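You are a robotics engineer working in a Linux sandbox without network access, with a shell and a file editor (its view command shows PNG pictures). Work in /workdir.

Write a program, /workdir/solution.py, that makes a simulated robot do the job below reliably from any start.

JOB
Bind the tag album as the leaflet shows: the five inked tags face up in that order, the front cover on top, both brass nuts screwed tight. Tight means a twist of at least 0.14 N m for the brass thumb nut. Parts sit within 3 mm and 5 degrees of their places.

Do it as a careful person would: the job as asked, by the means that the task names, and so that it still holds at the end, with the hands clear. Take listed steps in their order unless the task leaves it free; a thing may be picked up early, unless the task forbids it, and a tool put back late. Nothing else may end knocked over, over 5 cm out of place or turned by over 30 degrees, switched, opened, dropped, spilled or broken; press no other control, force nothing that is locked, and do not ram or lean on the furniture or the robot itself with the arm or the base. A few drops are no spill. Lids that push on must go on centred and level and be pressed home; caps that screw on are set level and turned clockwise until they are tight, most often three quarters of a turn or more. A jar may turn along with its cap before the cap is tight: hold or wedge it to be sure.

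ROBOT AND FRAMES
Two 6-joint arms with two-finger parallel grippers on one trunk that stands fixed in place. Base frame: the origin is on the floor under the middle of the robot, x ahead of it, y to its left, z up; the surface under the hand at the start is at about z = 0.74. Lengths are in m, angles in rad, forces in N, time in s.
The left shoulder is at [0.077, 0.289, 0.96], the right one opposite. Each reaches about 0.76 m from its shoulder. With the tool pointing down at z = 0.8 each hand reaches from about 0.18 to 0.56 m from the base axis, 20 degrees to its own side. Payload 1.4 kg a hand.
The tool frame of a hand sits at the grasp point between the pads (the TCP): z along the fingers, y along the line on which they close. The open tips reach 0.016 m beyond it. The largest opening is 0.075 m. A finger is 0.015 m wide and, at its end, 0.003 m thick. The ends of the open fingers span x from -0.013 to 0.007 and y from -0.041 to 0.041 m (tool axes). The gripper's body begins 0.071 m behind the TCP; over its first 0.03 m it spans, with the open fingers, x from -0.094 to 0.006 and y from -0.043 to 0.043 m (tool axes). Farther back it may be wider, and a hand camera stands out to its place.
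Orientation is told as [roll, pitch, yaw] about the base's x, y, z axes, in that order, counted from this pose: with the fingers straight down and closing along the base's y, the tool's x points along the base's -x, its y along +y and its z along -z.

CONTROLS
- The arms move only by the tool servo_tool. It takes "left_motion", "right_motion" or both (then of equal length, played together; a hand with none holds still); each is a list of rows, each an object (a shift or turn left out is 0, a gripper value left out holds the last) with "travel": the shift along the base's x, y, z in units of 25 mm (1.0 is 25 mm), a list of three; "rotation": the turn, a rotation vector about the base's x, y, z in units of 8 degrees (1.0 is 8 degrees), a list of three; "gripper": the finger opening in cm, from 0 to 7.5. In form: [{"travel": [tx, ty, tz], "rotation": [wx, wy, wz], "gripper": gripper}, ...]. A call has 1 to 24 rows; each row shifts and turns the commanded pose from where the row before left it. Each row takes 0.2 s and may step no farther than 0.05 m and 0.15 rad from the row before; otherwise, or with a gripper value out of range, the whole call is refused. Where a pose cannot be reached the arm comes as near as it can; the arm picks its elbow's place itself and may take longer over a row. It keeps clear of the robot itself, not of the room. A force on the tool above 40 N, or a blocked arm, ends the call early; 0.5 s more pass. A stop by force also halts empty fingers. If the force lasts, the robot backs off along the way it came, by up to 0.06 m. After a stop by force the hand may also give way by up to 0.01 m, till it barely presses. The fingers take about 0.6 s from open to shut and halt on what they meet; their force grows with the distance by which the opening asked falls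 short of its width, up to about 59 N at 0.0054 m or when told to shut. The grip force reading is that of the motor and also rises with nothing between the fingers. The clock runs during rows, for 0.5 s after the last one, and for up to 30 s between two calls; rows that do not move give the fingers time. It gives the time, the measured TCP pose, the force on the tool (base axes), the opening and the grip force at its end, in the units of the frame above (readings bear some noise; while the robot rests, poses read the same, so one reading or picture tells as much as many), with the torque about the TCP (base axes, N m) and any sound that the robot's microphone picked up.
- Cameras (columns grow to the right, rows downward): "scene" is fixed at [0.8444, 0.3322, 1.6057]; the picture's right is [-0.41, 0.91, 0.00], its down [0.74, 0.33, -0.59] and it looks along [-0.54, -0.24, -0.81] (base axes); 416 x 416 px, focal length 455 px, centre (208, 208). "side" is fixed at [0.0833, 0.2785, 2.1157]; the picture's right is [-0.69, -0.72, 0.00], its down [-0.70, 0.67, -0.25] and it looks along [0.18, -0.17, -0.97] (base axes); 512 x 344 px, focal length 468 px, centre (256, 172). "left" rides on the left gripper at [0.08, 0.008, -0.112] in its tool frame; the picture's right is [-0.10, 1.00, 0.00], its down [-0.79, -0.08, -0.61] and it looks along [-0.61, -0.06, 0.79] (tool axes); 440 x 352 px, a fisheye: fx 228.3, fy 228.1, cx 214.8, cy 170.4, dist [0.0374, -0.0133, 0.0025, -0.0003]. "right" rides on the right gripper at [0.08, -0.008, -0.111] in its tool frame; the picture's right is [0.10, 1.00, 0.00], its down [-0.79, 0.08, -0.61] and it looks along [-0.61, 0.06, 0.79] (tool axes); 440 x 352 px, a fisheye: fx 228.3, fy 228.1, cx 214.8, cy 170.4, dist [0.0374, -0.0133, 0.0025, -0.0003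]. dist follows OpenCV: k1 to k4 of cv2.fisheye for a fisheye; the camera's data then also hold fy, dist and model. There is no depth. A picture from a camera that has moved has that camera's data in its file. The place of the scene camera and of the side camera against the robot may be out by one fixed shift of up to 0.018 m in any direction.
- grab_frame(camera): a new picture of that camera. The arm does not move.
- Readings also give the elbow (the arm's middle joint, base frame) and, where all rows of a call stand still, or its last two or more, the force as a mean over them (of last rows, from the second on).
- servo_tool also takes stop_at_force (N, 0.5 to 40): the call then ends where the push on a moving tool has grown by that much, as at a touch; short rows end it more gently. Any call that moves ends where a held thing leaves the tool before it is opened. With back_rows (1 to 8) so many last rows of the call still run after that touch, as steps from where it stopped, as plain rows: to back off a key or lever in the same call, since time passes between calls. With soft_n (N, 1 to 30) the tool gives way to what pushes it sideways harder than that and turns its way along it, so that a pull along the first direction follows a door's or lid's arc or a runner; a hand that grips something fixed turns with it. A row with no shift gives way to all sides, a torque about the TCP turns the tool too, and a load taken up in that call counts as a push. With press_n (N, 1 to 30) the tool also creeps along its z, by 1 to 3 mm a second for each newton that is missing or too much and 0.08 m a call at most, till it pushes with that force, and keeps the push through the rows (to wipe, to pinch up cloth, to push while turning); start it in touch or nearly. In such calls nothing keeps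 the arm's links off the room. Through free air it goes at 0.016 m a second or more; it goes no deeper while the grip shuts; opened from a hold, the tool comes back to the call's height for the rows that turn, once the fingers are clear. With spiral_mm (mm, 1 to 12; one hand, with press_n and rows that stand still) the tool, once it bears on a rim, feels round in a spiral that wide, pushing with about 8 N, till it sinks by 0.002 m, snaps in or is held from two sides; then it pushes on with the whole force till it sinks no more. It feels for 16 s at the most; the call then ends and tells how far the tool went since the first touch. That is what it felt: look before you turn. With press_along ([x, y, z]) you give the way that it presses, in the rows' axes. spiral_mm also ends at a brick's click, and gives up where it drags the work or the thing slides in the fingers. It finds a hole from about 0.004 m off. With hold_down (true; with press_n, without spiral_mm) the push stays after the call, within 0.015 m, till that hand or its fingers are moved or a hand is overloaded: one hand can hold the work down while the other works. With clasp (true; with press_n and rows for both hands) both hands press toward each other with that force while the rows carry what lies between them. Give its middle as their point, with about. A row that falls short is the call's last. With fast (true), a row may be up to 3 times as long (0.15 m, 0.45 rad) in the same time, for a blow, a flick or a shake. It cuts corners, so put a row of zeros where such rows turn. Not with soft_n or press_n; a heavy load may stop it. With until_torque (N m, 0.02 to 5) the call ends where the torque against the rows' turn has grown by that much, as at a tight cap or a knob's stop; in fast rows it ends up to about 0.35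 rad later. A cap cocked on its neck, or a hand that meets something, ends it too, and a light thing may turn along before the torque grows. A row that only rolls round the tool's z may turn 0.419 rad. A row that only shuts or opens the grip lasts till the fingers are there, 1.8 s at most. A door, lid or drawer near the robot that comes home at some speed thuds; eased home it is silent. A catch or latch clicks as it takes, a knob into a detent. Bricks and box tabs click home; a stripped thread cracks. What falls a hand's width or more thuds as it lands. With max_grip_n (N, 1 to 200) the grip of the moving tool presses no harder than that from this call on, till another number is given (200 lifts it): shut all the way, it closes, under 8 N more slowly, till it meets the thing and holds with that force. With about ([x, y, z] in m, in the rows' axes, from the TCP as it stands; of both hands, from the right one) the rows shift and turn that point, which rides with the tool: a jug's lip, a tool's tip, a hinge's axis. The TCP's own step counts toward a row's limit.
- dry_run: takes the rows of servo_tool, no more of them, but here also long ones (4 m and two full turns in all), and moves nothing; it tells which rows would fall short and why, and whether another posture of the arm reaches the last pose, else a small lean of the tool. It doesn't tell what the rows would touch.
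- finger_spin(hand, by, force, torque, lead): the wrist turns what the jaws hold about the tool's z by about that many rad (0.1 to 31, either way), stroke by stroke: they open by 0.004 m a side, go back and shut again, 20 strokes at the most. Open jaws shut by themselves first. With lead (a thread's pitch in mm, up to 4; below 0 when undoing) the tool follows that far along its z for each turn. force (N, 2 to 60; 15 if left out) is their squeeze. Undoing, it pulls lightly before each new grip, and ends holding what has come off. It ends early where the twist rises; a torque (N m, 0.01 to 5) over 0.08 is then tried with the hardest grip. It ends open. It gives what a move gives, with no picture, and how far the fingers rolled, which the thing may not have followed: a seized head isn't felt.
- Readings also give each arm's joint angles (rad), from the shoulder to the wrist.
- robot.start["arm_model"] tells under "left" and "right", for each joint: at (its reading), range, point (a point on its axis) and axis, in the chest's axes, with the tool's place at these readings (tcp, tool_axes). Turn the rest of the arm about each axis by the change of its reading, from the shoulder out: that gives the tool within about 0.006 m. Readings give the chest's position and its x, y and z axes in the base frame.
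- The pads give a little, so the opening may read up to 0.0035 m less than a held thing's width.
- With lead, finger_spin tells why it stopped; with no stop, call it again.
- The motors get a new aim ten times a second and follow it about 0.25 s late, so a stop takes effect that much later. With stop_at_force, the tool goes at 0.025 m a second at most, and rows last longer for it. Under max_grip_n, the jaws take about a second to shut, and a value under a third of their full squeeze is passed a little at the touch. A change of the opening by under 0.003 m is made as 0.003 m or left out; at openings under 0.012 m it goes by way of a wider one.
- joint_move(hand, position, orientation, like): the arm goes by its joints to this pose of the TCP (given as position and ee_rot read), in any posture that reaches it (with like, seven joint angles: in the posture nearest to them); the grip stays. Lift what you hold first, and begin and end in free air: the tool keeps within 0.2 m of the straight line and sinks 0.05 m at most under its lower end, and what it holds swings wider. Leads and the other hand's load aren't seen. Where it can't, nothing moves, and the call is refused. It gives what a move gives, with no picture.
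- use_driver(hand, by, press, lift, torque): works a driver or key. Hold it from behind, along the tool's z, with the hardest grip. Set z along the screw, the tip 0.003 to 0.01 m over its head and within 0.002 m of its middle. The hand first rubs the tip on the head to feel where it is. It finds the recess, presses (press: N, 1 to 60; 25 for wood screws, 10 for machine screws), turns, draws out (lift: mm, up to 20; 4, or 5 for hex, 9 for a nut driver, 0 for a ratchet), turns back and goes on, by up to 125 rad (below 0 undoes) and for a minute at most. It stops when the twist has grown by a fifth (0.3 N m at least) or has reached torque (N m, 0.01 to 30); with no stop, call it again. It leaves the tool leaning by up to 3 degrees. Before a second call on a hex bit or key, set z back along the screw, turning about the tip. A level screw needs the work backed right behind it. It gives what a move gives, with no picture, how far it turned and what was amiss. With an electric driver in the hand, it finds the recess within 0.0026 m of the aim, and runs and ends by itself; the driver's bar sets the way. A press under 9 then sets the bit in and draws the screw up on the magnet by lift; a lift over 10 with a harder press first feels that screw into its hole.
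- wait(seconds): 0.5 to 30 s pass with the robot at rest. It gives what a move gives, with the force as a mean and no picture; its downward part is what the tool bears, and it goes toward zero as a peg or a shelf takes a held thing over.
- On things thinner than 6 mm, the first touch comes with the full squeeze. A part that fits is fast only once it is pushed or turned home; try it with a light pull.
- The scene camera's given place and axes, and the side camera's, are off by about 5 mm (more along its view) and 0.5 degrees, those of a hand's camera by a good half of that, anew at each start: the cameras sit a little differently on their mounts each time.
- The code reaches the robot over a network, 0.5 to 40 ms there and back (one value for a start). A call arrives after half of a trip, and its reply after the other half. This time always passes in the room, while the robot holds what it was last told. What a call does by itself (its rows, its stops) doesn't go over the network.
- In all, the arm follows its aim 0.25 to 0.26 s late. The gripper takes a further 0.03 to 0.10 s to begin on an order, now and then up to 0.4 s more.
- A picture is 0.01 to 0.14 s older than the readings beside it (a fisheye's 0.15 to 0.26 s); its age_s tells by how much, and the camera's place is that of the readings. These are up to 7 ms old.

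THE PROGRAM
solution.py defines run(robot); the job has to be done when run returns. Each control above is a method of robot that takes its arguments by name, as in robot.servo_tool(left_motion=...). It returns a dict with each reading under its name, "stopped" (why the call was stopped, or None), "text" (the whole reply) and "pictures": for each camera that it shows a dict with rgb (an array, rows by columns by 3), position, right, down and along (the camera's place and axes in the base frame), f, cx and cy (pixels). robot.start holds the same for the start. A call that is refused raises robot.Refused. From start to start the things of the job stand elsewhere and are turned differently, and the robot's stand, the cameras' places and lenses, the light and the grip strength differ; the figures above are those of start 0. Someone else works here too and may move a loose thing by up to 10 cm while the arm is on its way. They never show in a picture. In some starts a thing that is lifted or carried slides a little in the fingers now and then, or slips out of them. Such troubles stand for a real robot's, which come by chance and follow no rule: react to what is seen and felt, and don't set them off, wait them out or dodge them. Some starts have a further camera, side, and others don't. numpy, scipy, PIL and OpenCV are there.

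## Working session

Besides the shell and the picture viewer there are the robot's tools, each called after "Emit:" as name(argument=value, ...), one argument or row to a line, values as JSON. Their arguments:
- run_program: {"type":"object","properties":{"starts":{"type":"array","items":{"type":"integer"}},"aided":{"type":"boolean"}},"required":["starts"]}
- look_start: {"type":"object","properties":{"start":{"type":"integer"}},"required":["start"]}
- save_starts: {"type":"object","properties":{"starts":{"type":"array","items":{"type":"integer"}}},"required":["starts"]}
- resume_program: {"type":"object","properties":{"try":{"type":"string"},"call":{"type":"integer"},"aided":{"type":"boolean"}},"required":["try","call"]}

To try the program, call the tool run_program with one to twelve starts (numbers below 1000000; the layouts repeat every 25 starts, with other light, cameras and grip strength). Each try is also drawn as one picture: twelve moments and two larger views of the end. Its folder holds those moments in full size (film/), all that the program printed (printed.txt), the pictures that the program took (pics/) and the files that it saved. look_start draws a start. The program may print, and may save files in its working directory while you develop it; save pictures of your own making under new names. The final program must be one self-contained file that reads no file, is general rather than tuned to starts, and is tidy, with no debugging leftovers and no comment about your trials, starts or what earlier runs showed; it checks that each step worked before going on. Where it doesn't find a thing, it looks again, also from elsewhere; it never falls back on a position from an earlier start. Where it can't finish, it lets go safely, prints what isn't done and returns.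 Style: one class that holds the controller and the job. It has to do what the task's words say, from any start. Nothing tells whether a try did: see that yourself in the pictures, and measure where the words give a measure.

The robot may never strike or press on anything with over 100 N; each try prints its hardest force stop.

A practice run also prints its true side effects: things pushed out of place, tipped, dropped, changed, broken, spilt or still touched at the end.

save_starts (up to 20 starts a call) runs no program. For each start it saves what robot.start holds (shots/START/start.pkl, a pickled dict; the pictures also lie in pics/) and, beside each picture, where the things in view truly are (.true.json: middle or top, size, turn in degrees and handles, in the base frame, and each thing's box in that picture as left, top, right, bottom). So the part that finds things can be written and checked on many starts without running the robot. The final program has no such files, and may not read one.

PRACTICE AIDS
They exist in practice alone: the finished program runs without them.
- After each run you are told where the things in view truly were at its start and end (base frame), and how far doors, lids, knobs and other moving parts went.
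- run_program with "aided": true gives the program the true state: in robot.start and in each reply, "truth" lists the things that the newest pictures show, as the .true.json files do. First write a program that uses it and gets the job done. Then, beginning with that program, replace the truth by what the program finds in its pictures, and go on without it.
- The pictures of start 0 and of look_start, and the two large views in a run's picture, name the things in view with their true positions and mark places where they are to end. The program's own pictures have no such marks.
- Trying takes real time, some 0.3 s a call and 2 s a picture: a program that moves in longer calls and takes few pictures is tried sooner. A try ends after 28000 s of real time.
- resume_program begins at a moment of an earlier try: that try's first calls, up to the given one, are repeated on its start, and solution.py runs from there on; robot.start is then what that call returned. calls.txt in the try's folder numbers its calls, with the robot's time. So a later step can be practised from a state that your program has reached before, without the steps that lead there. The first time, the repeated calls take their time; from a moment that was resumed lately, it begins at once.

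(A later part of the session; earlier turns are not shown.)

```bash
cd /workdir; cat > tr2.py <<'E'
import sys,glob,re,numpy as np
for f in sorted(sum((glob.glob(f'runs/{a}*/notes.txt') for a in sys.argv[1:]),[])):
    print(f); cur=''
    for l in open(f):
        w=l.split()
        if 'TRIAL' in l or 'REAL' in l:
            if cur: print(cur)
            cur=w[0]+' '+w[2]+' '+' '.join(w[4:]); 
        elif ' lower ' in l:
            v=np.array(re.search(r'\[(.*?)\]',l).group(1).split(),float).reshape(-1,3); rest=l.split(']')[1].split()
            cur+=' | '+'/'.join('%.1f'%z for z in v[:,2])+(' s'+rest[0] if float(rest[0])>1 else '')
            if w[4]=='1': cur+=' '+str(v[:,:2].ravel().tolist())
        elif 'RESULT' in l: cur+=' '+w[-1]
        elif 'seated' in l or 'MISHAP' in l or 'touch' in l or ' grip ' in l:
            if cur: print(cur); cur=''
            print('   ',l.strip()[:140])
E
python tr2.py 025 | cut -c1-210
```

```text
runs/025_start1/notes.txt
    40 74s l grip album back 0.0032 52.2
    57 98s l leaf grip 0 0.35 0.0064
    64 108s l grip blue tag 0.0531 14.3
89 l blue tag [ 3. -1.4 0.1] | 6.6/6.7 | 0.5/0.4 [2.7, -1.4, 2.7, -0.8] | 0.5/0.4 | 0.5/0.5 | 0.4/0.4 | 0.2/0.1 s1.3 False
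104 l blue tag [ 0.5 2.3 -0.1] | 4.5/5.4 | 0.5/0.6 [0.3, 2.2, 0.3, 2.3] | 0.6/0.6 | 0.6/0.6 | 0.5/0.5 | 0.5/0.5 False
119 l blue tag [-1.6 -2.9 0.4] | 4.0/4.7 | 0.5/0.6 [-1.9, -3.5, -1.9, -2.7] | 0.6/0.6 | 0.6/0.5 | 0.6/0.5 | 0.6/0.5 False
134 l blue tag [ 0.8 -0.8 -0.3] | 5.3/6.1 | -4.3/-4.7 [-0.5, 0.6, -0.6, 0.1] | -14.1/-14.6 | -18.0/-18.6 True
141 l  | 4.9/5.6 | -4.0/-4.5 [-0.6, 0.6, -0.6, 0.6] | -14.4/-14.9 | -18.1/-18.7
    157 199s l seated blue tag 0.98 [-0.8  0.6  0.3  3.8  6.3  0.2]
    160 205s l leaf grip 0 0.45 0.0064
    169 216s l grip green tag 0.0531 14.7
188 l green tag [-1.1 -1.8 -0. ] | 6.0/6.5 | -0.2/-0.5 [-2.0, -1.0, -2.0, -1.3] | -0.3/-0.5 | -0.6/-0.5 | -0.5/-0.4 | -0.5/-0.5 False
205 l green tag [-0.6 2.8 0.7] | 6.0/6.8 | -0.6/-0.5 [-0.9, 2.3, -1.0, 3.1] | -0.5/-0.5 | -0.6/-0.5 | -0.5/-0.4 | -0.5/-0.4 False
222 l green tag [-2.8 2. -0.6] | 5.9/6.8 | -0.7/-0.6 [-1.9, 2.8, -2.0, 1.2] | -0.8/-0.7 | -0.7/-0.6 | -0.6/-0.5 | -0.6/-0.5 False
237 l green tag [ 2.4 -0.3 -0.2] | 5.8/6.9 | -0.3/-0.2 [2.7, 0.0, 2.7, -0.6] | -0.4/-0.3 | -0.4/-0.3 | -0.4/-0.3 | -0.3/-0.2 False
248 l  | 5.0/5.5 | -1.3/-1.6 [-0.2, 0.6, -0.2, 0.4] | -4.0/-4.7 | -14.4/-15.2
    262 307s l seated green tag 1.0 [-1.  -0.2  0.6 -2.9  2.6 -0.8]
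    265 313s l leaf grip 0 0.35 0.0058
    272 323s l grip yellow tag 0.0531 15.4
289 l yellow tag [ 2. 2.1 -0.2] | 5.9/6.4 | 0.2/-0.0 [1.6, 2.3, 1.6, 2.8] | 0.2/-0.0 | -0.1/-0.1 | -0.1/-0.1 | -0.0/-0.0 False
314 l yellow tag [-0.9 -1.4 -0.4] | 6.7/7.0 | -0.1/-0.7 [-1.2, -1.1, -1.2, -1.2] | -0.2/-0.8 | -10.6/-12.0 | -15.4/-16.6 True
333 l yellow tag [ 1.5 -0. 1.1] | 6.2/7.0 | -0.5/-0.6 [1.3, -1.4, 1.3, 0.6] | -0.3/-0.7 | -0.1/-0.9 | -0.3/-1.3 | -9.9/-16.9 s3.7 True
348 l yellow tag [-0.1 -3. -0. ] | 4.9/5.3 | -0.2/-0.1 [-0.3, -3.0, -0.3, -3.1] | -0.3/-0.1 | -0.1/0.1 | -0.2/0.0 | -0.2/-0.0 s1.1 False
359 l  | 7.0/7.8 | -5.3/-6.0 [-1.3, 1.3, -1.3, 1.6] | -13.4/-14.4
    371 422s l seated yellow tag 0.98 [-1.1 -0.5  0.9 -6.8  3.  -6.3]
    374 427s l leaf grip 0 0.35 0.0064
    381 438s l grip orange tag 0.0531 14.2
396 l orange tag [-1.2 0.9 0.1] | 6.4/7.1 | -0.2/-0.5 [-2.1, 1.1, -2.1, 1.9] | -0.1/-0.3 | -0.7/-0.5 | -1.0/-0.7 | -0.9/-0.7 False
411 l orange tag [ 0.3 -2.3 -0.3] | 3.7/4.1 | -0.2/-0.3 [0.4, -1.8, 0.4, -2.4] | 0.0/-0.1 | -0.1/-0.1 | -0.3/-0.2 | -0.3/-0.2 False
426 l orange tag [ 0.6 1.1 -0.6] | 6.0/6.6 | -0.7/-1.0 [0.1, 1.8, 0.1, 1.0] | -1.2/-1.7 | -7.9/-9.4 | -11.1/-12.7 True
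439 l orange tag [-2.8 -0.2 0.3] | 5.2/5.4 | -0.4/-0.4 [-2.8, -0.2, -2.9, 0.6] | -0.4/-0.4 | -0.5/-0.5 | -0.4/-0.4 | -0.4/-0.4 False
450 l  | 5.4/6.1 | -1.2/-1.4 [-0.6, 0.5, -0.6, 1.1] | -3.7/-4.3 | -11.5/-12.1
    464 520s l seated orange tag 1.0 [-0.7 -0.   0.1  2.1  4.7 -0.2]
    470 535s r leaf grip 0 0.35 0.0064
    481 549s r grip pink tag 0.0531 15.6
494 r pink tag [-0.8 -1. 0.1] | 6.5/7.4 | -1.3/-1.4 [-0.7, -1.8, -0.7, -1.7] | -1.3/-1.5 | -1.9/-2.0 | -11.9/-12.5 True
507 r pink tag [ 0.6 0.8 -0.7] | 7.0/7.5 | -0.2/-0.8 [1.0, 1.4, 1.0, 0.1] | -0.1/-0.8 | 0.0/-0.8 | 0.1/-0.9 | 0.2/-0.9 False
524 r pink tag [ 1.1 -3.3 -0. ] | 6.1/7.1 | -0.4/-0.3 [1.3, -3.2, 1.3, -3.5] | -0.5/-0.3 | -0.6/-0.4 | -0.3/-0.2 | -0.3/-0.2 False
545 r pink tag [-0.9 -0.9 0.4] | 6.0/6.2 | -0.9/-1.1 [-0.9, -2.2, -0.9, -2.1] | -1.2/-1.4 | -9.2/-9.7 True
552 r  | 6.1/6.8 | -4.0/-4.2 [-0.0, -2.2, -0.0, -1.9] | -10.2/-10.3
    564 632s r seated pink tag 0.98 [-0.1  0.2 -1.4  5.7 -1.2  1.4]
    567 637s r leaf grip 0 0.35 0.0088
    574 646s r grip front cover 0.0574 14.4
587 r front cover [1.2 0.4 0.1] | 6.2/6.8 | -3.8/-2.9 s3.2 [-2.7, -1.0, -2.7, -1.1] | -3.8/-3.0 s3.1 | -10.0/-11.1 True
602 r front cover [-2.4 1.4 -0.5] | 4.5/4.4 | -1.9/-1.9 s1.6 [-3.9, 1.2, -3.9, -0.1] | -1.8/-1.7 s1.7 | -2.8/-2.5 s1.7 | -3.4/-2.9 s1.6 | -3.1/-2.6 s1.6 False
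627 r front cover [-2.3 1.8 -0.9] | 6.1/6.7 | 0.1/1.2 s3.1 [-4.9, 2.8, -4.9, 2.2] | 0.1/1.2 s3.3 | -0.3/0.9 s3.3 | -0.6/0.5 s3.3 | -0.6/0.5 s3.3 False
646 r front cover [-1.1 0.3 -0.5] | 5.8/4.6 | -2.2/-3.1 s2.2 [-2.7, 0.0, -2.7, -1.4] | -2.5/-3.4 s2.3 | -8.1/-10.4 True
653 r  | 6.7/6.6 | -2.9/-2.5 s3.1 [-2.9, -1.5, -2.9, -1.5] | -3.2/-2.8 s3.1 | -9.0/-10.3
    671 741s r seated front cover 0.96 [-0.2  0.2 -0.8 -4.3  1.7  1. ]
    674 746s r nut grip 0.45
    676 749s r MISHAP the first nut is not where it was
    680 754s r nut grip 0.55
    701 776s r grip first nut 0.0188 23.9
    714 789s r touch -1.6 [-1.9, -0.8, 5.0]
725 r first nut [1.5 0.9 0. ] | 5.0 | -0.2 [2.5, 1.7] | -0.2 | -0.2 | -0.2 | -0.2 False
742 r first nut [-3. 1.5 0. ] | 5.5 | 0.2 [-2.7, 1.7] | 0.3 | 0.2 | 0.1 | 0.2 False
755 r first nut [-1.4 1.9 -0. ] | 5.6 | 0.2 [-1.6, 1.9] | 0.2 | 0.2 | 0.1 | 0.2 False
768 r first nut [-2. 2.2 -0. ] | 5.5 | 0.3 [-2.2, 1.6] | 0.3 | 0.2 | 0.3 | 0.2 False
779 r  | 4.9 | -0.0 [0.0, 0.2] | 0.1 | 0.0 | 0.1 | -0.1 | 7.0 | 0.2 [0.0, 0.5] | 0.1 | 0.1 | 0.2 | -0.1 | 5.0 | 0.2 [1.4, 0.2] | 0.2 | 0.2 | 0.2 | 0.1 | 5.0 | 0.2 [-0.6, -0.0] | 0.2 | 0.2 | 0.2 | 0.2 | 6.8 | 0.
    885 958s r MISHAP the first nut does not go onto the posts
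    895 969s r touch 1.1 [-1.5, -1.5, 7.0]
902 r first nut [-1.1 -1.4 0. ] | 7.9 | -0.9 [-1.3, -1.3] | -3.0 True
    948 1024s r MISHAP the hand does not come to rest at the album back
    952 1029s r MISHAP the album back is not where it was
    970 1064s r MISHAP the album back is no longer where it was
    1009 1148s l MISHAP the album back is nowhere to be seen
    1048 1229s r MISHAP the album back is nowhere to be seen
    1087 1314s l MISHAP the album back is nowhere to be seen
    1126 1395s r MISHAP the album back is nowhere to be seen
    1165 1480s l MISHAP the album back is nowhere to be seen
runs/025_start13/notes.txt
    39 83s r grip album back 0.0031 57.3
    60 122s l leaf grip 0 0.35 0.0064
    69 134s l grip blue tag 0.053 15.7
84 l blue tag [ 0.3 -1.1 -0.1] | 6.1/6.5 | -4.5/-5.1 [-0.4, 0.6, -0.4, 0.6] | -14.6/-15.4 | -17.4/-18.2 True
97 l blue tag [1.5 1. 0.1] | 4.7/5.1 | -0.5/-0.5 [1.3, 1.1, 1.3, 0.6] | -0.6/-0.7 | -1.0/-1.0 | -12.3/-13.6 | -15.6/-17.1 True
112 l blue tag [ 2.9 -1.1 0.7] | 5.1/5.5 | 0.2/0.3 [2.4, -2.1, 2.4, -0.4] | 0.2/0.3 | 0.0/0.1 | 0.1/0.1 | 0.2/0.2 False
129 l blue tag [0.8 1.2 0.1] | 4.0/4.8 | -0.4/-0.2 [0.7, 1.2, 0.7, 0.6] | -0.8/-0.7 | -8.0/-8.7 | -16.3/-17.2 True
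138 l  | 6.2/7.2 | -4.6/-4.6 [-0.5, 0.7, -0.5, 0.6] | -15.6/-15.9 | -17.2/-17.5
    158 224s l seated blue tag 0.96 [-1.2  0.   0.9  1.5  6.9 -2.3]
    161 230s l leaf grip 0 0.35 0.0064
    170 242s l grip green tag 0.0533 15.2
183 l green tag [-2.2 0.8 -1.1] | 4.3/4.7 | -0.9/-1.0 [-2.3, 2.7, -2.3, 0.6] | -1.0/-1.1 | -1.3/-1.3 | -1.3/-1.2 | -1.4/-1.4 False
200 l green tag [ 1.1 2.2 -0.5] | 4.3/5.1 | -1.4/-1.3 [0.7, 3.5, 0.7, 3.0] | -1.2/-1.1 | -1.2/-1.1 | -1.3/-1.2 | -1.5/-1.3 False
215 l green tag [ 2.2 -1.8 -0.2] | 4.5/5.1 | -1.4/-1.4 [2.2, -1.1, 2.2, -1.1] | -1.4/-1.4 | -1.8/-1.9 | -11.4/-12.4 | -17.1/-18.5 True
230 l green tag [ 1.5 0.6 -0.3] | 5.8/6.2 | -1.7/-2.1 [1.2, 2.0, 1.2, 1.2] | -1.5/-2.0 | -1.4/-2.2 | -12.2/-14.5 s1.2 | -15.5/-18.0 s1.3 True
241 l  | 5.2/5.8 | -1.5/-1.6 [-0.5, 0.8, -0.5, 1.0] | -1.7/-1.8 | -6.5/-7.2 | -15.0/-15.9
    257 330s l seated green tag 1.0 [-1.1 -0.6  0.4  1.4  4.9  0. ]
    268 351s r grip album back 0.0034 57.1
    286 376s l leaf grip 0 0.35 0.0061
    293 387s l grip yellow tag 0.0533 15.3
310 l yellow tag [ 0.7 -2. -0.7] | 6.4/6.8 | -0.4/-0.5 [1.2, -1.6, 1.2, -2.6] | -0.5/-0.5 | -0.8/-0.8 | -0.7/-0.6 | -0.7/-0.6 False
329 l yellow tag [-2.4 -0.9 -0.4] | 4.4/4.5 | -0.9/-0.8 [-1.9, -0.4, -1.9, -1.2] | -0.9/-0.8 | -1.1/-1.0 | -0.7/-0.7 | -0.9/-0.9 False
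344 l yellow tag [ 0.3 1.1 -0.3] | 6.0/6.6 | -1.1/-1.1 [-0.3, 1.4, -0.3, 1.5] | -1.6/-1.6 | -1.7/-1.8 | -10.8/-11.9 | -14.3/-15.5 True
361 l yellow tag [-1.3 -2. -0.2] | 5.6/6.1 | -0.9/-0.7 [-1.0, -1.4, -1.0, -1.7] | -1.3/-1.1 | -1.3/-0.9 | -1.5/-1.1 | -1.6/-0.9 False
372 l  | 4.9/5.0 | -1.2/-1.4 [-0.7, 0.4, -0.7, 0.2] | -1.3/-1.6 | -1.9/-2.3 | -9.8/-11.1 | -13.7/-15.0
    390 482s l seated yellow tag 1.0 [-1.3 -0.3  0.6 -2.3  1.2 -2.4]
    393 487s l leaf grip 0 0.35 0.0064
    400 497s l grip orange tag 0.0533 15.4
415 l orange tag [ 1.5 3. -0.1] | 6.6/7.2 | -0.3/-0.3 [1.2, 3.3, 1.2, 3.7] | -0.3/-0.3 | -0.3/-0.3 | -0.6/-0.6 | -0.6/-0.5 False
434 l orange tag [0.2 1.5 0. ] | 4.2/5.5 | -0.4/0.0 [0.2, 2.1, 0.2, 2.0] | -0.3/0.0 | -0.3/-0.3 | -0.5/-0.4 | -0.4/-0.3 False
449 l orange tag [ 1.7 -1.5 -0.3] | 5.8/6.9 | -1.9/-1.5 [1.3, -0.1, 1.3, -0.5] | -6.4/-6.6 | -11.8/-12.1 True
462 l orange tag [-2.8 -0.6 -0.2] | 4.4/5.0 | -0.5/-0.5 [-2.7, -0.5, -2.7, -0.9] | -0.5/-0.5 | -0.3/-0.3 | -0.4/-0.4 | -0.6/-0.6 False
473 l  | 4.4/4.7 | -2.2/-2.1 [-0.2, 0.2, -0.2, 0.6] | -2.8/-2.8 | -8.0/-8.5 | -12.1/-12.7
    489 586s l seated orange tag 1.0 [-0.7 -0.3  0.   1.7  0.9 -2.1]
    495 602s r leaf grip 0 0.35 0.0064
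    504 614s r grip pink tag 0.0533 15.4
517 r pink tag [1.3 1.9 0.5] | 6.4/6.9 | -5.3/-6.4 [-0.6, -0.8, -0.6, -1.0] | -9.9/-11.0 True
530 r pink tag [-0.8 -0.6 0. ] | 6.5/7.2 | -1.4/-1.3 [-0.5, -0.3, -0.5, 0.4] | -2.0/-1.8 | -9.6/-10.3 True
541 r pink tag [-2.2 -1.1 0.1] | 6.1/6.8 | -1.4/-1.1 [-2.2, -1.1, -2.2, -1.2] | -1.7/-1.3 | -1.8/-1.4 | -2.2/-1.7 | -2.2/-1.7 False
556 r pink tag [ 0.8 -1.8 1. ] | 5.0/6.0 | -1.4/-2.0 [-0.2, -3.0, -0.2, -1.4] | -1.3/-1.9 | -1.6/-2.3 | -0.5/-4.8 s3.0 | -1.0/-9.5 s6.1 False
567 r  | 6.4/5.9 | -4.1/-5.9 [-0.9, -1.0, -0.9, -1.0] | -7.6/-9.6
    581 696s r seated pink tag 1.0 [  0.3   0.8  -0.4  10.4  -5.6 -10.3]
    584 701s r leaf grip 0 0.35 0.0088
    591 711s r grip front cover 0.0573 15.3
    604 725s r MISHAP the album back is not where it was
622 r front cover [-0.4 -3.2 0. ] | 6.6/7.8 | -0.5/0.7 s3.4 [-3.8, -3.2, -3.8, -2.5] | -0.6/0.5 s3.8 | -0.2/0.7 s4.0 False
657 r front cover [-1.8 1.9 -0.2] | 7.6/6.0 | -0.6/0.5 s2.8 [-2.9, 3.2, -2.9, 2.0] | -0.4/0.8 s2.9 | -0.7/0.5 s2.9 | -0.7/0.6 s3.0 | -0.7/0.6 s3.0 False
692 r front cover [-1.7 0.2 0.2] | 7.4/6.5 | 1.3/0.7 s2.9 [-3.7, 0.3, -3.7, 0.7] | -0.6/0.3 s2.2 | -0.6/0.3 s2.1 | -0.6/0.3 s2.1 | -0.6/0.4 s2.2 False
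719 r front cover [ 0.7 -3. 0.4] | 5.5/5.4 | -0.3/-1.1 [1.4, -3.3, 1.3, -1.7] | -0.5/-1.4 | -0.5/-1.7 | -0.5/-8.7 s4.7 False
728 r  | 7.1/7.3 | -0.5/-1.0 [0.2, 0.1, 0.2, 0.2] | -0.7/0.4 s4.8 | 6.9/6.0 | -3.3/-4.4 s3.2 [-3.2, -1.2, -3.2, -1.6] | -3.5/-4.7 s3.3 | -8.7/-10.9
    763 890s r seated front cover 0.88 [-0.2  0.1 -0.6  0.3 -0.  -2.4]
    776 912s r MISHAP the album back is no longer where it was
    802 956s r MISHAP the album back is no longer where it was
    828 1000s r MISHAP the album back is no longer where it was
    854 1044s r MISHAP the album back is no longer where it was
    893 1114s r grip album back 0.0 43.7
    893 1114s r MISHAP the fingers missed the album back
    908 1138s r MISHAP the album back is no longer where it was
    934 1182s r MISHAP the album back is no longer where it was
    960 1225s r MISHAP the album back is no longer where it was
    986 1267s r MISHAP the album back is no longer where it was
    1011 1304s r grip album back 0.0 43.8
    1011 1304s r MISHAP the fingers missed the album back
runs/025_start5/notes.txt
    31 68s l leaf grip 0 0.35 0.0064
    40 80s l grip blue tag 0.0532 15.5
57 l blue tag [-1.9 1.9 -0.1] | 6.8/7.6 | 0.3/0.3 [-1.5, 1.7, -1.5, 1.2] | 0.3/0.3 | -0.1/-0.2 | -0.4/-0.5 | -15.8/-18.8 s1.1 True
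78 l blue tag [-2.4 1.3 0. ] | 4.2/4.1 | 0.7/0.2 [-2.3, 0.9, -2.3, 1.5] | 0.6/0.2 | 0.4/0.1 | 0.4/0.1 | 0.3/0.1 s1.3 False
95 l blue tag [-1. -3. 0.3] | 5.0/5.6 | 0.2/-0.1 [-1.8, -3.5, -1.8, -2.9] | 0.1/-0.1 | -0.0/-0.3 | 0.1/-0.2 | 0.1/-0.2 False
110 l blue tag [1.3 0. 0.8] | 5.1/6.2 | -1.0/-0.7 [0.6, -0.6, 0.5, 0.7] | -1.4/-1.2 | -9.7/-10.6 | -17.3/-18.2 True
119 l  | 5.4/5.9 | -0.7/-1.0 [-0.7, 0.2, -0.7, 0.5] | -0.7/-1.0 | -6.0/-7.1 | -15.5/-16.3 | -17.5/-18.5
    139 177s l seated blue tag 1.0 [-0.   0.2  0.4  4.1  8.6  0.3]
    142 182s l leaf grip 0 0.35 0.0064
    149 192s l grip green tag 0.0531 15.7
164 l green tag [-1.2 1.7 -0.5] | 5.6/6.3 | -0.7/-0.9 [-1.2, 3.0, -1.2, 1.3] | -0.7/-0.9 | -0.7/-1.0 | -0.7/-1.2 | -0.8/-1.3 False
179 l green tag [-0.7 -1.6 0.7] | 4.9/5.7 | -0.8/-0.8 [-1.3, -1.9, -1.3, -0.7] | -0.8/-0.8 | -0.7/-1.0 | -0.8/-1.2 | -0.8/-1.4 False
194 l green tag [-2.9 -1.2 0.7] | 4.2/4.7 | -0.9/-0.7 [-3.4, -1.6, -3.4, -0.7] | -1.0/-0.8 | -0.9/-0.8 | -0.9/-0.7 | -1.0/-0.8 False
223 l green tag [ 1.5 -0.9 0.2] | 6.2/7.2 | -2.1/-2.3 [-0.2, -0.5, -0.2, 0.7] | -4.5/-5.0 | -14.6/-15.3 True
230 l  | 4.9/5.4 | -1.4/-1.6 [-0.6, 0.8, -0.6, 1.4] | -1.5/-1.6 | -1.8/-1.9 | -12.5/-13.8 | -14.5/-15.8
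    262 297s l seated green tag 1.0 [-0.6 -0.1 -0.3  4.3  3.2  5.3]
    265 302s l leaf grip 0 0.35 0.0064
    272 313s l grip yellow tag 0.0531 16.3
295 l yellow tag [-0.6 3. 1.1] | 5.0/5.6 | -0.3/0.1 [-1.0, 1.9, -1.1, 4.0] | -0.4/0.1 | -0.7/-0.1 | -0.7/0.1 | -1.0/-0.0 False
310 l yellow tag [-0.1 -1.3 -0.5] | 5.1/5.8 | -0.1/0.1 [-0.1, -0.1, -0.1, -1.7] | -0.3/-0.0 | -1.4/-0.1 | -2.9/-0.3 s1.3 | -13.7/-12.2 s1.4 True
325 l yellow tag [-2.7 -2.1 0.9] | 6.3/7.3 | -1.7/-1.3 [-2.7, -2.6, -2.8, -0.2] | -2.5/-2.0 | -3.1/-2.4 | -3.5/-2.7 | -4.1/-3.2 False
346 l yellow tag [-1.6 0.6 -0.7] | 4.7/6.6 | -4.3/-3.6 [-2.2, 2.1, -2.2, 0.8] | -6.4/-4.9 | -6.3/-4.8 | -6.5/-5.0 | -6.4/-4.9 True
357 l  | 4.9/6.1 | -5.4/-5.3 [-0.4, 2.1, -0.4, 2.1] | -16.4/-16.6
    369 407s l seated yellow tag 0.98 [ -0.3  -0.3  -1.4  -2.5 -11.9  -5. ]
    372 412s l leaf grip 0 0.35 0.0064
    383 426s l grip orange tag 0.0532 15.8
402 l orange tag [ 1.1 -0.2 0.8] | 5.8/6.5 | -0.5/-0.6 [0.2, -0.5, 0.2, 1.6] | -0.6/-0.7 | -0.7/-0.8 | -6.2/-7.6 | -10.8/-12.5 True
421 l orange tag [ 0.7 -1.6 -0.7] | 4.8/5.0 | 0.2/0.1 [1.6, -0.9, 1.6, -2.8] | 0.3/0.1 | 0.1/0.1 | -0.4/0.1 | -0.5/0.2 False
438 l orange tag [0.9 2.8 0.2] | 4.6/5.4 | -0.2/0.1 [0.4, 2.4, 0.4, 3.4] | -0.2/0.1 | -0.2/0.1 | -0.3/0.0 | -0.2/0.1 False
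455 l orange tag [-1.2 2.6 0. ] | 4.7/5.6 | -0.2/0.1 [-1.6, 2.8, -1.6, 3.3] | -0.2/0.1 | -0.1/0.2 | -0.3/0.0 | -0.2/0.1 False
466 l  | 6.1/7.1 | -1.3/-1.1 [-0.6, 0.6, -0.6, 0.3] | -4.7/-4.9 | -10.5/-11.0
    478 519s l seated orange tag 1.0 [-0.4 -0.3  0.2 -0.2 -1.  -7.9]
    484 534s r leaf grip 0 0.35 0.0064
    493 547s r grip pink tag 0.0531 15.8
506 r pink tag [-1. 0.2 -0.1] | 5.8/6.6 | -0.8/-0.7 [-1.0, -0.1, -1.0, -0.2] | -1.0/-0.9 | -7.5/-8.0 True
521 r pink tag [0.9 1.2 0.5] | 4.3/4.6 | -5.8/-6.6 [-0.5, -1.5, -0.5, -1.3] | -8.7/-9.6 True
538 r pink tag [-2.4 -0.5 0.8] | 5.7/6.1 | -0.3/-0.4 [-3.1, -1.2, -3.1, -0.9] | -0.4/-0.4 | -0.4/-0.4 | -0.5/-0.5 | -1.0/-0.9 False
553 r pink tag [ 1.8 -0.1 0.6] | 6.5/8.0 | -1.6/-1.4 [1.1, -0.9, 1.1, -0.2] | -1.6/-1.5 | -8.1/-8.7 True
560 r  | 5.1/5.5 | -5.5/-6.2 [-0.2, -2.2, -0.2, -2.1] | -9.8/-10.5
    574 628s r seated pink tag 1.0 [-0.6  0.2  0.1  4.6 -0.9 -3. ]
    577 633s r leaf grip 0 0.35 0.0088
    584 643s r grip front cover 0.0575 15.4
603 r front cover [ 1. 0.1 -0.9] | 5.7/6.3 | -1.4/0.1 s4.4 [-2.7, 0.6, -2.7, -0.6] False
634 r front cover [ 0.6 -3.3 1.1] | 6.7/5.0 | -0.0/-3.5 [0.6, -4.2, 0.4, -1.4] | 0.2/-3.8 s1.1 | 0.1/-6.7 s2.9 | 0.5/-9.2 s4.9 False
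653 r front cover [1.7 0.1 1. ] | 6.1/7.2 | -0.6/-0.6 [1.1, -1.4, 1.1, 1.0] | -0.5/-0.4 | -0.4/-0.5 | -11.1/-10.3 True
676 r front cover [-0.8 1. 0.6] | 6.1/7.1 | 0.2/0.2 [-0.8, 0.0, -0.9, 2.1] | 0.0/-0.0 | -0.0/-0.1 | 0.4/0.3 | 0.1/0.2 False
687 r  | 5.0/6.5 | -5.6/-4.2 s2.7 [-2.3, -1.0, -2.3, -1.3]
    703 763s r seated front cover 0.96 [ 0.3  0.2 -0.2  1.5 -0.9  2.2]
    706 768s r nut grip 0.25
    713 777s r grip first nut 0.0191 20.4
    728 792s r touch -0.7 [-1.3, -1.4, 7.5]
739 r first nut [-2.2 -0.6 -0. ] | 6.3 | -0.5 [-2.2, -1.2] | -2.3 True
    785 850s r MISHAP the hand does not come to rest at the album back
    789 855s r MISHAP the album back is not where it was
    802 877s r MISHAP the album back is no longer where it was
    815 900s r MISHAP the album back is no longer where it was
    833 939s r MISHAP the album back is no longer where it was
    872 1021s l MISHAP the album back is nowhere to be seen
    911 1102s r MISHAP the album back is nowhere to be seen
    950 1186s l MISHAP the album back is nowhere to be seen
    989 1268s r MISHAP the album back is nowhere to be seen
    1028 1350s l MISHAP the album back is nowhere to be seen
```

```bash
cd /workdir; python vw.py 025_start1 585-600 -s 2.2 -c 3 -b 110,20,330,200 -v; cat t5.py
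```

```text
585 {'front cover': (np.float64(0.86), 50), 'right board': (np.float64(1.0), 17), 'album back': (np.float64(1.0), 8), 'pink tag': (np.float64(1.0), 10)}
587 {'front cover': (np.float64(0.88), 50), 'right board': (np.float64(1.0), 15), 'album back': (np.float64(1.0), 8), 'pink tag': (np.float64(1.0), 10)}
589 {'front cover': (np.float64(0.84), 50), 'right board': (np.float64(1.0), 14), 'album back': (np.float64(1.0), 8)}
591 {'front cover': (np.float64(0.88), 50), 'right board': (np.float64(1.0), 14), 'album back': (np.float64(1.0), 8)}
593 {'front cover': (np.float64(1.0), 50), 'right board': (np.float64(1.0), 13), 'album back': (np.float64(1.0), 8)}
596 {'front cover': (np.float64(0.86), 50), 'right board': (np.float64(1.0), 16), 'album back': (np.float64(1.0), 8), 'pink tag': (np.float64(0.89), 9)}
598 {'front cover': (np.float64(0.86), 50), 'right board': (np.float64(1.0), 14), 'album back': (np.float64(1.0), 8), 'pink tag': (np.float64(0.88), 8)}
600 {'front cover': (np.float64(0.86), 50), 'right board': (np.float64(1.0), 14), 'album back': (np.float64(1.0), 8), 'pink tag': (np.float64(0.88), 8)}
from vw import *
S=build()
exec(open('t4.py').read().split('R=[]')[0].split('S=build()')[1])
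run=sys.argv[1]; L=load_log(run); lo,hi=map(int,sys.argv[2].split('-'))
for i in range(lo,hi+1):
    if L[i][0]=='grab_frame' and isinstance(L[i][3],dict):
        b,v,m=restore(S,L,i); s='%d z%.3f off%s '%(i,b.tool()[2,3],np.round(b.arm.offset*1000).astype(int))
        for n in b.places:
            T=truth(L[i],n,b.place(n)[:3,3]) if 'board' not in n else None
            e=m['edges'].get(n); s+=' | %s %s'%(n.split()[0],'%d/%d'%(e[1].sum(),len(e[1])) if e else '-')
            if T is not None: s+=' %s'%np.round((b.place(n)[:3,3]-T[:3,3])*1000,1)
        J=b.jacobian(); print(s,' sz%.1f'%(1000*np.sqrt(J[2]@b.spread[:6,:6]@J[2])))
```

View /workdir/v/a.png

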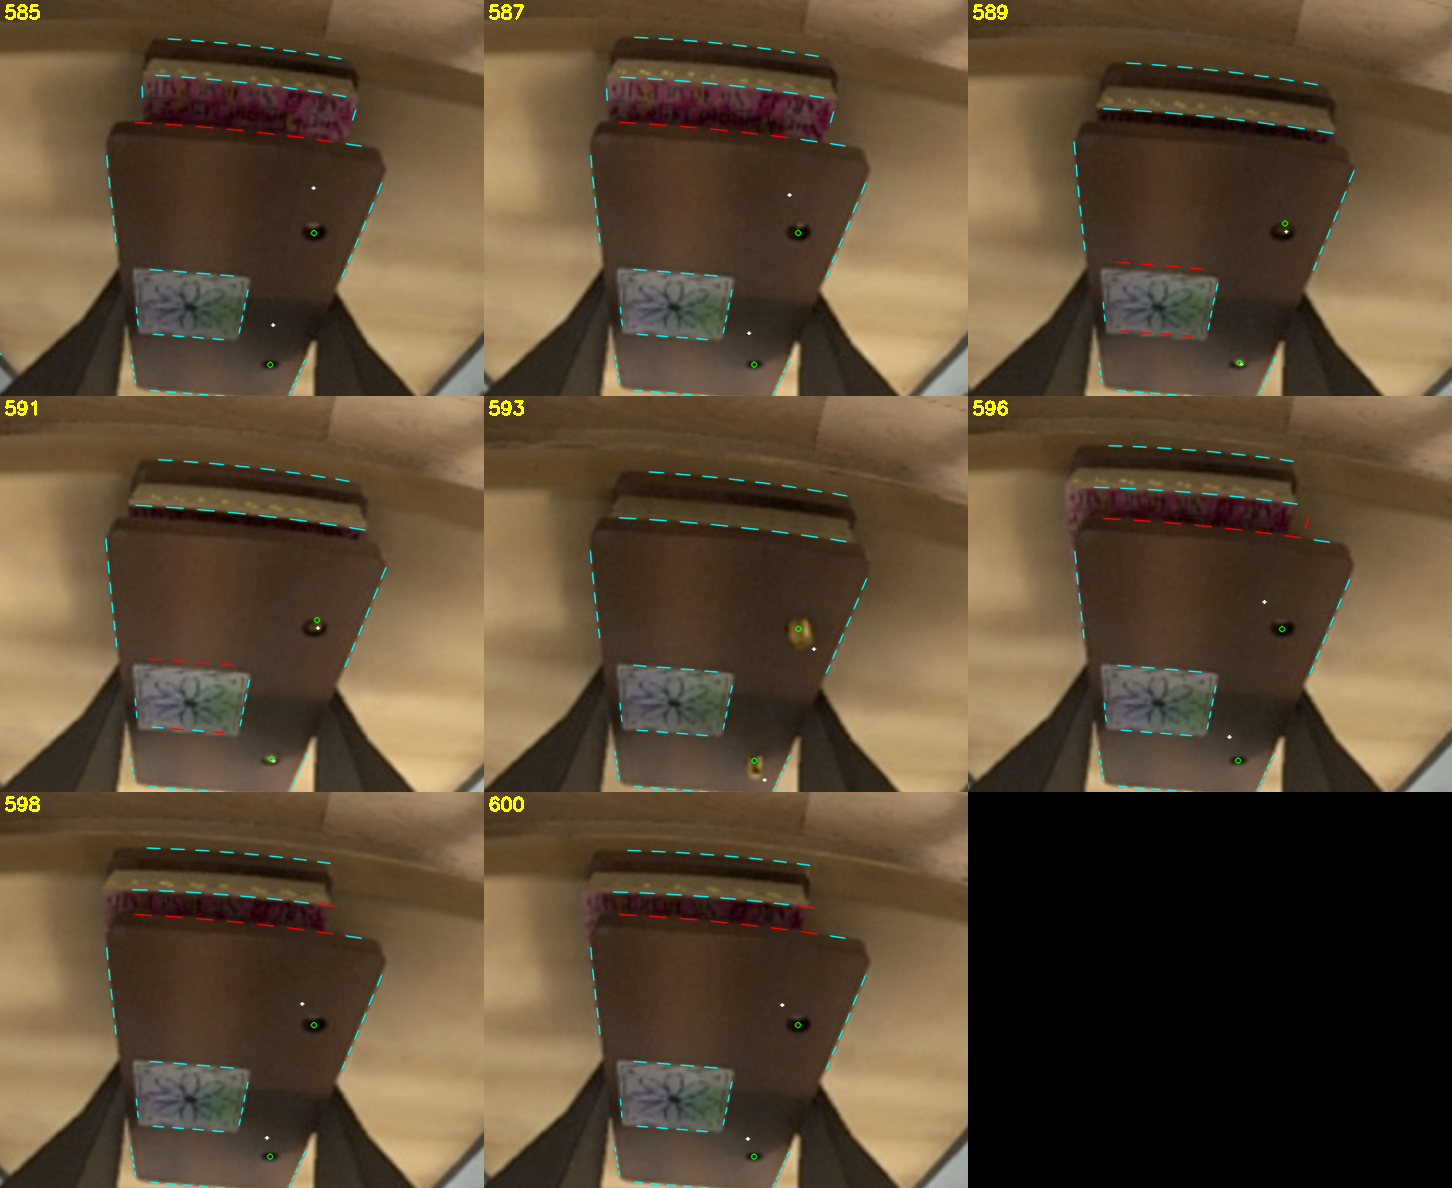

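```bash
cd /workdir; python vw.py 025_start1 700-704,712-714,779-781,895,902-904 -s 4 -c 4 -b 170,90,265,185 -v; python t5.py 025_start1 696-725 | cut -c1-250;  python t5.py 025_start1 775-783 | cut -c1-250; python t5.py 025_start1 890-906 | cut -c1-250
```

```text
700 {'right board': (np.float64(1.0), 26), 'first nut': (np.float64(0.71), 24)}
702 {'first nut': (np.float64(0.58), 12), 'right board': (np.float64(1.0), 26)}
704 {'first nut': (np.float64(0.58), 12), 'right board': (np.float64(1.0), 31)}
712 {'first nut': (np.float64(0.67), 12), 'right board': (np.float64(1.0), 22), 'album back': (np.float64(1.0), 18), 'front cover': (np.float64(0.86), 50)}
714 {'first nut': (np.float64(0.42), 12), 'right board': (np.float64(1.0), 22), 'album back': (np.float64(0.94), 18), 'front cover': (np.float64(0.78), 50)}
781 {'first nut': (np.float64(0.64), 11), 'right board': (np.float64(1.0), 3), 'album back': (np.float64(0.77), 26), 'front cover': (np.float64(1.0), 64)}
895 {'first nut': (np.float64(0.27), 11), 'right board': (np.float64(1.0), 19), 'album back': (np.float64(0.96), 24), 'front cover': (np.float64(0.94), 49)}
902 {'first nut': (np.float64(0.58), 12), 'right board': (np.float64(1.0), 5), 'album back': (np.float64(0.85), 26), 'front cover': (np.float64(1.0), 68)}
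904 {'first nut': (np.float64(0.58), 12), 'right board': (np.float64(1.0), 4), 'album back': (np.float64(0.85), 26), 'front cover': (np.float64(0.98), 60)}
696 z0.769 off[-11 -23  39 -43 -39 -47]  | album - [3.  2.8 0. ] | right 26/26 | front - [3.2 2.5 0.1] | first 19/24 [1.9 1.6 1.2]  sz0.7
698 z0.769 off[-15 -24  39 -37 -44 -48]  | album - [3.  2.8 0. ] | right 25/25 | front - [3.2 2.5 0.1] | first 17/24 [2.  1.6 1.3]  sz0.7
700 z0.769 off[-14 -27  42 -37 -46 -51]  | album - [3.  2.8 0. ] | right 26/26 | front - [3.1 2.5 0.1] | first 17/24 [2.3 1.5 1.3]  sz0.7
702 z0.769 off[-14 -27  42 -37 -46 -52]  | album - [3.  2.8 0. ] | right 26/26 | front - [3.1 2.5 0.1] | first 7/12 [2.7 1.3 1.6]  sz0.7
704 z0.808 off[-11 -21  34 -40 -42 -45]  | album - [3.  2.7 0. ] | right 31/31 | front - [3.1 2.4 0.1] | first 7/12 [4.2 3.  0.8]  sz0.7
706 z0.814 off[ -5 -13  28 -48 -29 -41]  | album 15/15 [3.3 2.2 0. ] | right 31/31 | front 53/54 [3.4 1.8 0.1] | first 6/11 [ 4.5  2.9 -1.2]  sz0.4
708 z0.822 off[ -5 -11  25 -43 -27 -43]  | album 18/18 [3.5 2.5 0. ] | right 22/22 | front 61/68 [3.7 2.1 0.2] | first 5/12 [ 4.3  2.6 -0.3]  sz0.4
710 z0.792 off[ -4  -9  24 -43 -27 -43]  | album 18/18 [3.6 2.7 0. ] | right 22/22 | front 43/51 [3.8 2.3 0.2] | first 6/12 [ 4.2  2.4 -0.6]  sz0.3
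712 z0.788 off[ -3 -10  21 -40 -26 -43]  | album 18/18 [3.7 2.8 0. ] | right 22/22 | front 43/50 [3.9 2.5 0.1] | first 8/12 [ 3.6  2.8 -0.1]  sz0.3
714 z0.781 off[ -7  -2  11 -39 -27 -47]  | album 17/18 [3.6 2.7 0. ] | right 22/22 | front 39/50 [2.8 1.4 0.2] | first 5/12 [ 6.7  3.1 -1. ]  sz0.3
717 z0.831 off[ -3  -4  15 -36 -24 -43]  | album 8/8 [ 4.   3.3 -0. ] | right 15/15 | front 68/68 [4.5 2.  0.2] | first 6/11 [ 2.1 -0.5  1.1]  sz0.4
719 z0.804 off[ -5  -5  20 -44 -27 -44]  | album 25/26 [ 4.9  3.  -0. ] | right 10/10 | front 68/68 [ 5.5  1.9 -0. ] | first 8/12 [ 3.2 -0.5 -0.1]  sz0.3
721 z0.794 off[ -7  -4  20 -50 -28 -45]  | album 25/26 [ 5.3  2.9 -0. ] | right 3/3 | front 65/65 [ 6.   2.  -0.1] | first 8/12 [ 3.6 -0.1 -0.1]  sz0.3
723 z0.794 off[ -7  -3  22 -51 -28 -45]  | album 24/26 [ 5.5  2.8 -0. ] | right 2/2 | front 64/65 [ 6.3  2.1 -0.2] | first 7/11 [ 3.9 -0.1 -0.1]  sz0.3
725 z0.794 off[ -7  -3  22 -50 -28 -45]  | album 26/26 [ 5.6  2.8 -0. ] | right 3/3 | front 63/64 [ 6.4  2.1 -0.3] | first 7/11 [ 3.9 -0.3 -0.2]  sz0.3
776 z0.789 off[-14  -6  21 -52 -35 -48]  | album 21/26 [ 6.8  2.2 -0. ] | right 2/2 | front 60/61 [ 7.   1.8 -0.4] | first 6/11 [ 5.  -0.6  1.1]  sz0.3
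778 z0.789 off[-15  -6  21 -53 -35 -48]  | album 21/26 [ 7.2  2.  -0. ] | right 2/2 | front 60/61 [ 7.4  1.6 -0.4] | first 6/11 [ 5.4 -1.8  1. ]  sz0.3
781 z0.794 off[-12  -3  22 -52 -35 -52]  | album 20/26 [ 7.1  1.9 -0. ] | right 3/3 | front 64/64 [ 7.4  1.6 -0.4] | first 7/11 [ 4.9 -0.9  0.5]  sz0.3
783 z0.795 off[-12  -3  23 -54 -33 -51]  | album 25/26 [ 7.1  2.  -0. ] | right - | front 65/66 [ 7.4  1.6 -0.4] | first 6/11 [ 4.7 -1.5  0.5]  sz0.3
891 z0.796 off[-10  -4  15 -39 -32 -46]  | album 22/22 [6.  2.7 0. ] | right 21/21 | front 47/54 [ 7.2  3.3 -0.3] | first 8/11 [ 4.5 -0.2  1.1]  sz0.2
893 z0.788 off[-11  -3  10 -34 -31 -45]  | album 22/23 [6.2 3.  0. ] | right 19/19 | front 45/51 [ 7.2  3.5 -0.2] | first 7/11 [4.3 0.5 0.6]  sz0.2
895 z0.782 off[-12  -5   8 -31 -34 -44]  | album 23/24 [6.  3.2 0. ] | right 19/19 | front 46/49 [ 6.   3.7 -0.1] | first 3/11 [3.2 0.6 1.7]  sz0.2
898 z0.829 off[ -8  -1  12 -36 -29 -46]  | album 24/26 [6.6 2.7 0. ] | right 13/13 | front 68/68 [ 6.6  3.2 -0. ] | first 6/12 [ 6.5  1.9 -0.1]  sz0.3
900 z0.803 off[ -9  -1  12 -40 -30 -47]  | album 19/26 [6.9 2.7 0. ] | right 8/8 | front 68/68 [ 6.8  3.2 -0. ] | first 7/12 [ 6.7  1.8 -0.5]  sz0.3
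902 z0.798 off[-10  -3  14 -42 -33 -46]  | album 22/26 [7.  2.7 0. ] | right 5/5 | front 68/68 [ 6.9  3.1 -0. ] | first 7/12 [ 6.9  1.4 -0.3]  sz0.3
904 z0.789 off[-12  -3  14 -43 -33 -46]  | album 22/26 [6.9 2.7 0. ] | right 4/4 | front 59/60 [ 7.8  3.2 -0. ] | first 7/12 [ 6.1  1.3 -0.1]  sz0.3
906 z0.787 off[-12  -2  11 -39 -33 -46]  | album 19/26 [6.6 2.1 0. ] | right 3/3 | front 58/59 [ 7.6  2.6 -0. ] | first 7/12 [ 6.   2.  -0.2]  sz0.3
```

View /workdir/v/a.png

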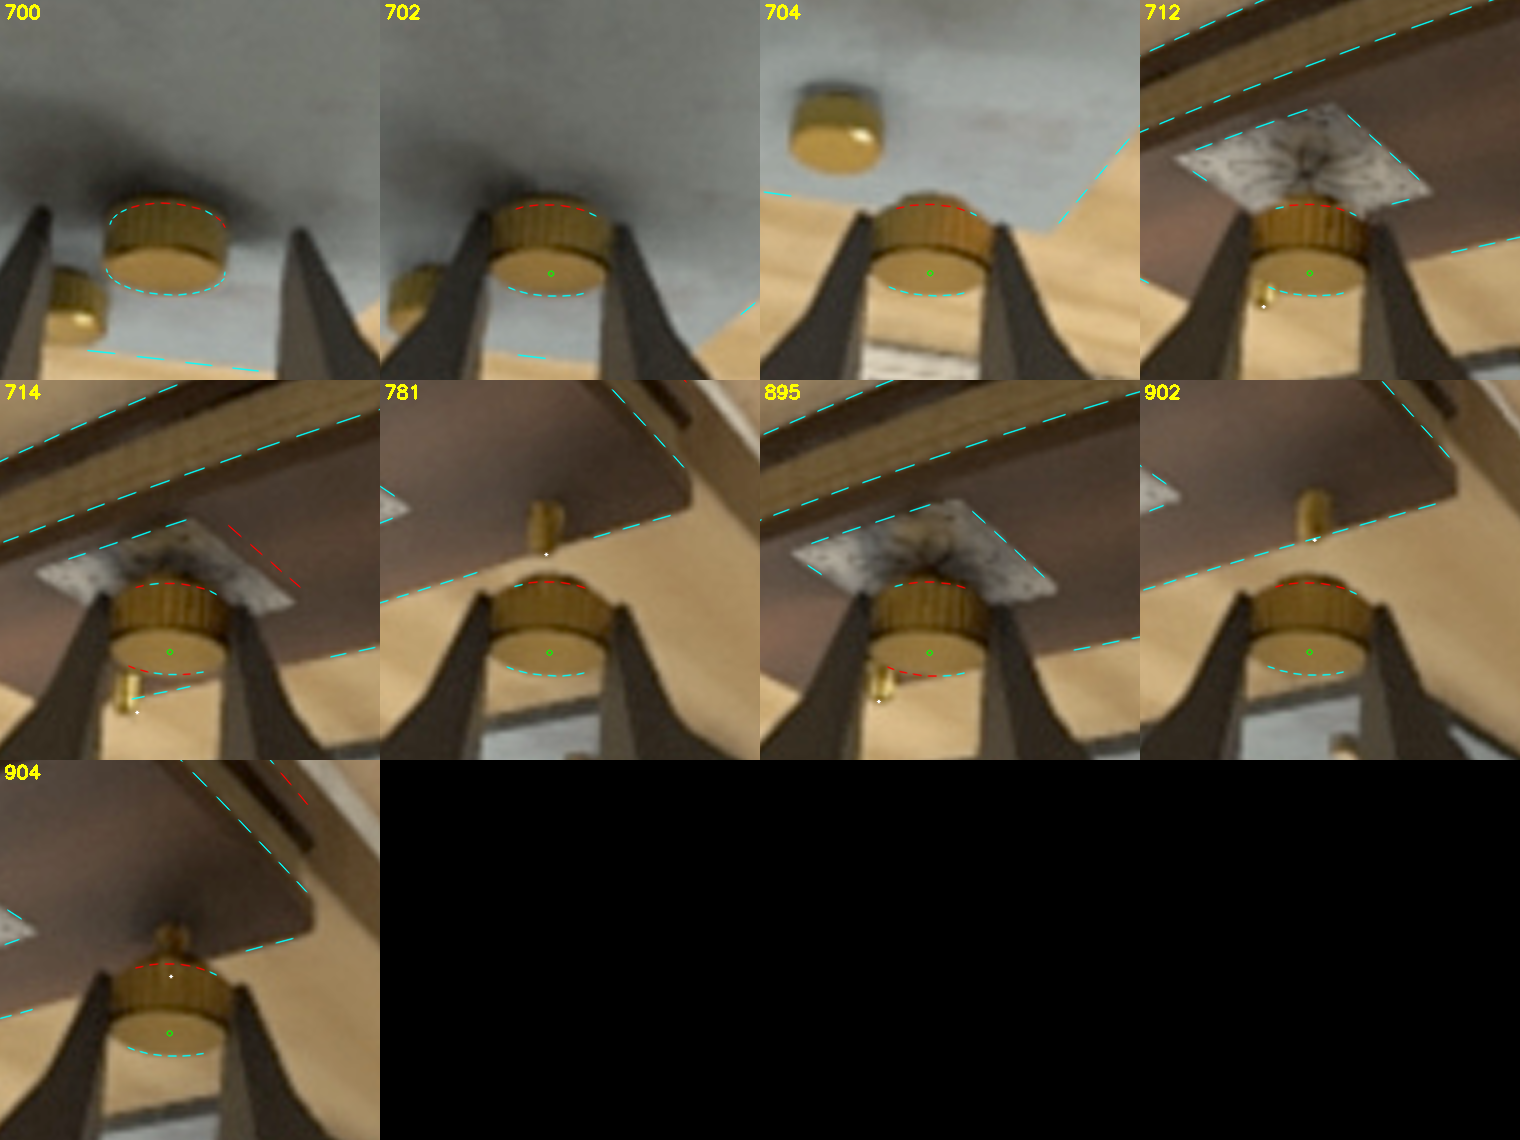

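```bash
cd /workdir; awk '$1>=760 && $1<=895' runs/025_start13/notes.txt | grep -v settle | cut -c1-110 | head -50; python vw.py 025_start13 761-776 -s 1.15 -c 4 -b 50,0,390,300 -v
```

```text
761 887s r refit album back 60 60 73
763 890s r seated front cover 0.88 [-0.2  0.1 -0.6  0.3 -0.  -2.4]
763 890s r == screw first nut
766 895s r try album back 0.54 66 0.61
766 895s r try album back 0.54 66 0.65
766 895s r signs 4
776 912s r MISHAP the album back is no longer where it was
780 917s r try first nut 0.72 24 1.0
780 917s r try second nut 0.69 24 1.0
786 928s r try album back 0.62 68 0.79
786 928s r signs 16
790 935s r refit album back 38 41 61
792 938s r try album back 0.52 65 0.72
792 938s r signs 8
792 938s r try album back 0.52 65 0.72
792 938s r signs 8
794 941s r try album back 0.52 68 0.75
794 941s r signs 8
794 941s r try album back 0.52 68 0.72
794 941s r signs 6
800 952s r try right board 0.48 37 1.0
802 956s r MISHAP the album back is no longer where it was
806 961s r try first nut 0.72 24 1.0
806 961s r try second nut 0.71 24 1.0
812 972s r try album back 0.6 68 0.66
812 972s r signs 16
816 979s r refit album back 39 42 61
818 982s r try album back 0.53 68 0.72
818 982s r signs 8
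818 982s r try album back 0.53 68 0.71
818 982s r signs 8
820 985s r try album back 0.54 68 0.75
820 985s r signs 8
820 985s r try album back 0.54 68 0.72
820 985s r signs 5
826 996s r try right board 0.5 39 1.0
828 1000s r MISHAP the album back is no longer where it was
832 1006s r try first nut 0.74 24 1.0
832 1006s r try second nut 0.67 24 1.0
838 1016s r try album back 0.59 68 0.66
838 1016s r signs 16
844 1026s r try album back 0.54 66 0.76
844 1026s r signs 8
844 1026s r try album back 0.54 66 0.73
844 1026s r signs 7
846 1029s r try album back 0.52 68 0.66
846 1029s r signs 8
846 1029s r try album back 0.52 68 0.69
846 1029s r signs 2
852 1040s r try right board 0.48 43 1.0
761 {'right board': (np.float64(0.94), 17), 'front cover': (np.float64(0.88), 65), 'album back': (np.float64(0.38), 8)}
763 {'right board': (np.float64(1.0), 22), 'front cover': (np.float64(0.88), 68)}
766 {'right board': (np.float64(1.0), 24)}
768 {'right board': (np.float64(1.0), 26)}
770 {'right board': (np.float64(1.0), 22)}
772 {}
774 {'right board': (np.float64(1.0), 41)}
776 {'right board': (np.float64(1.0), 24)}
```

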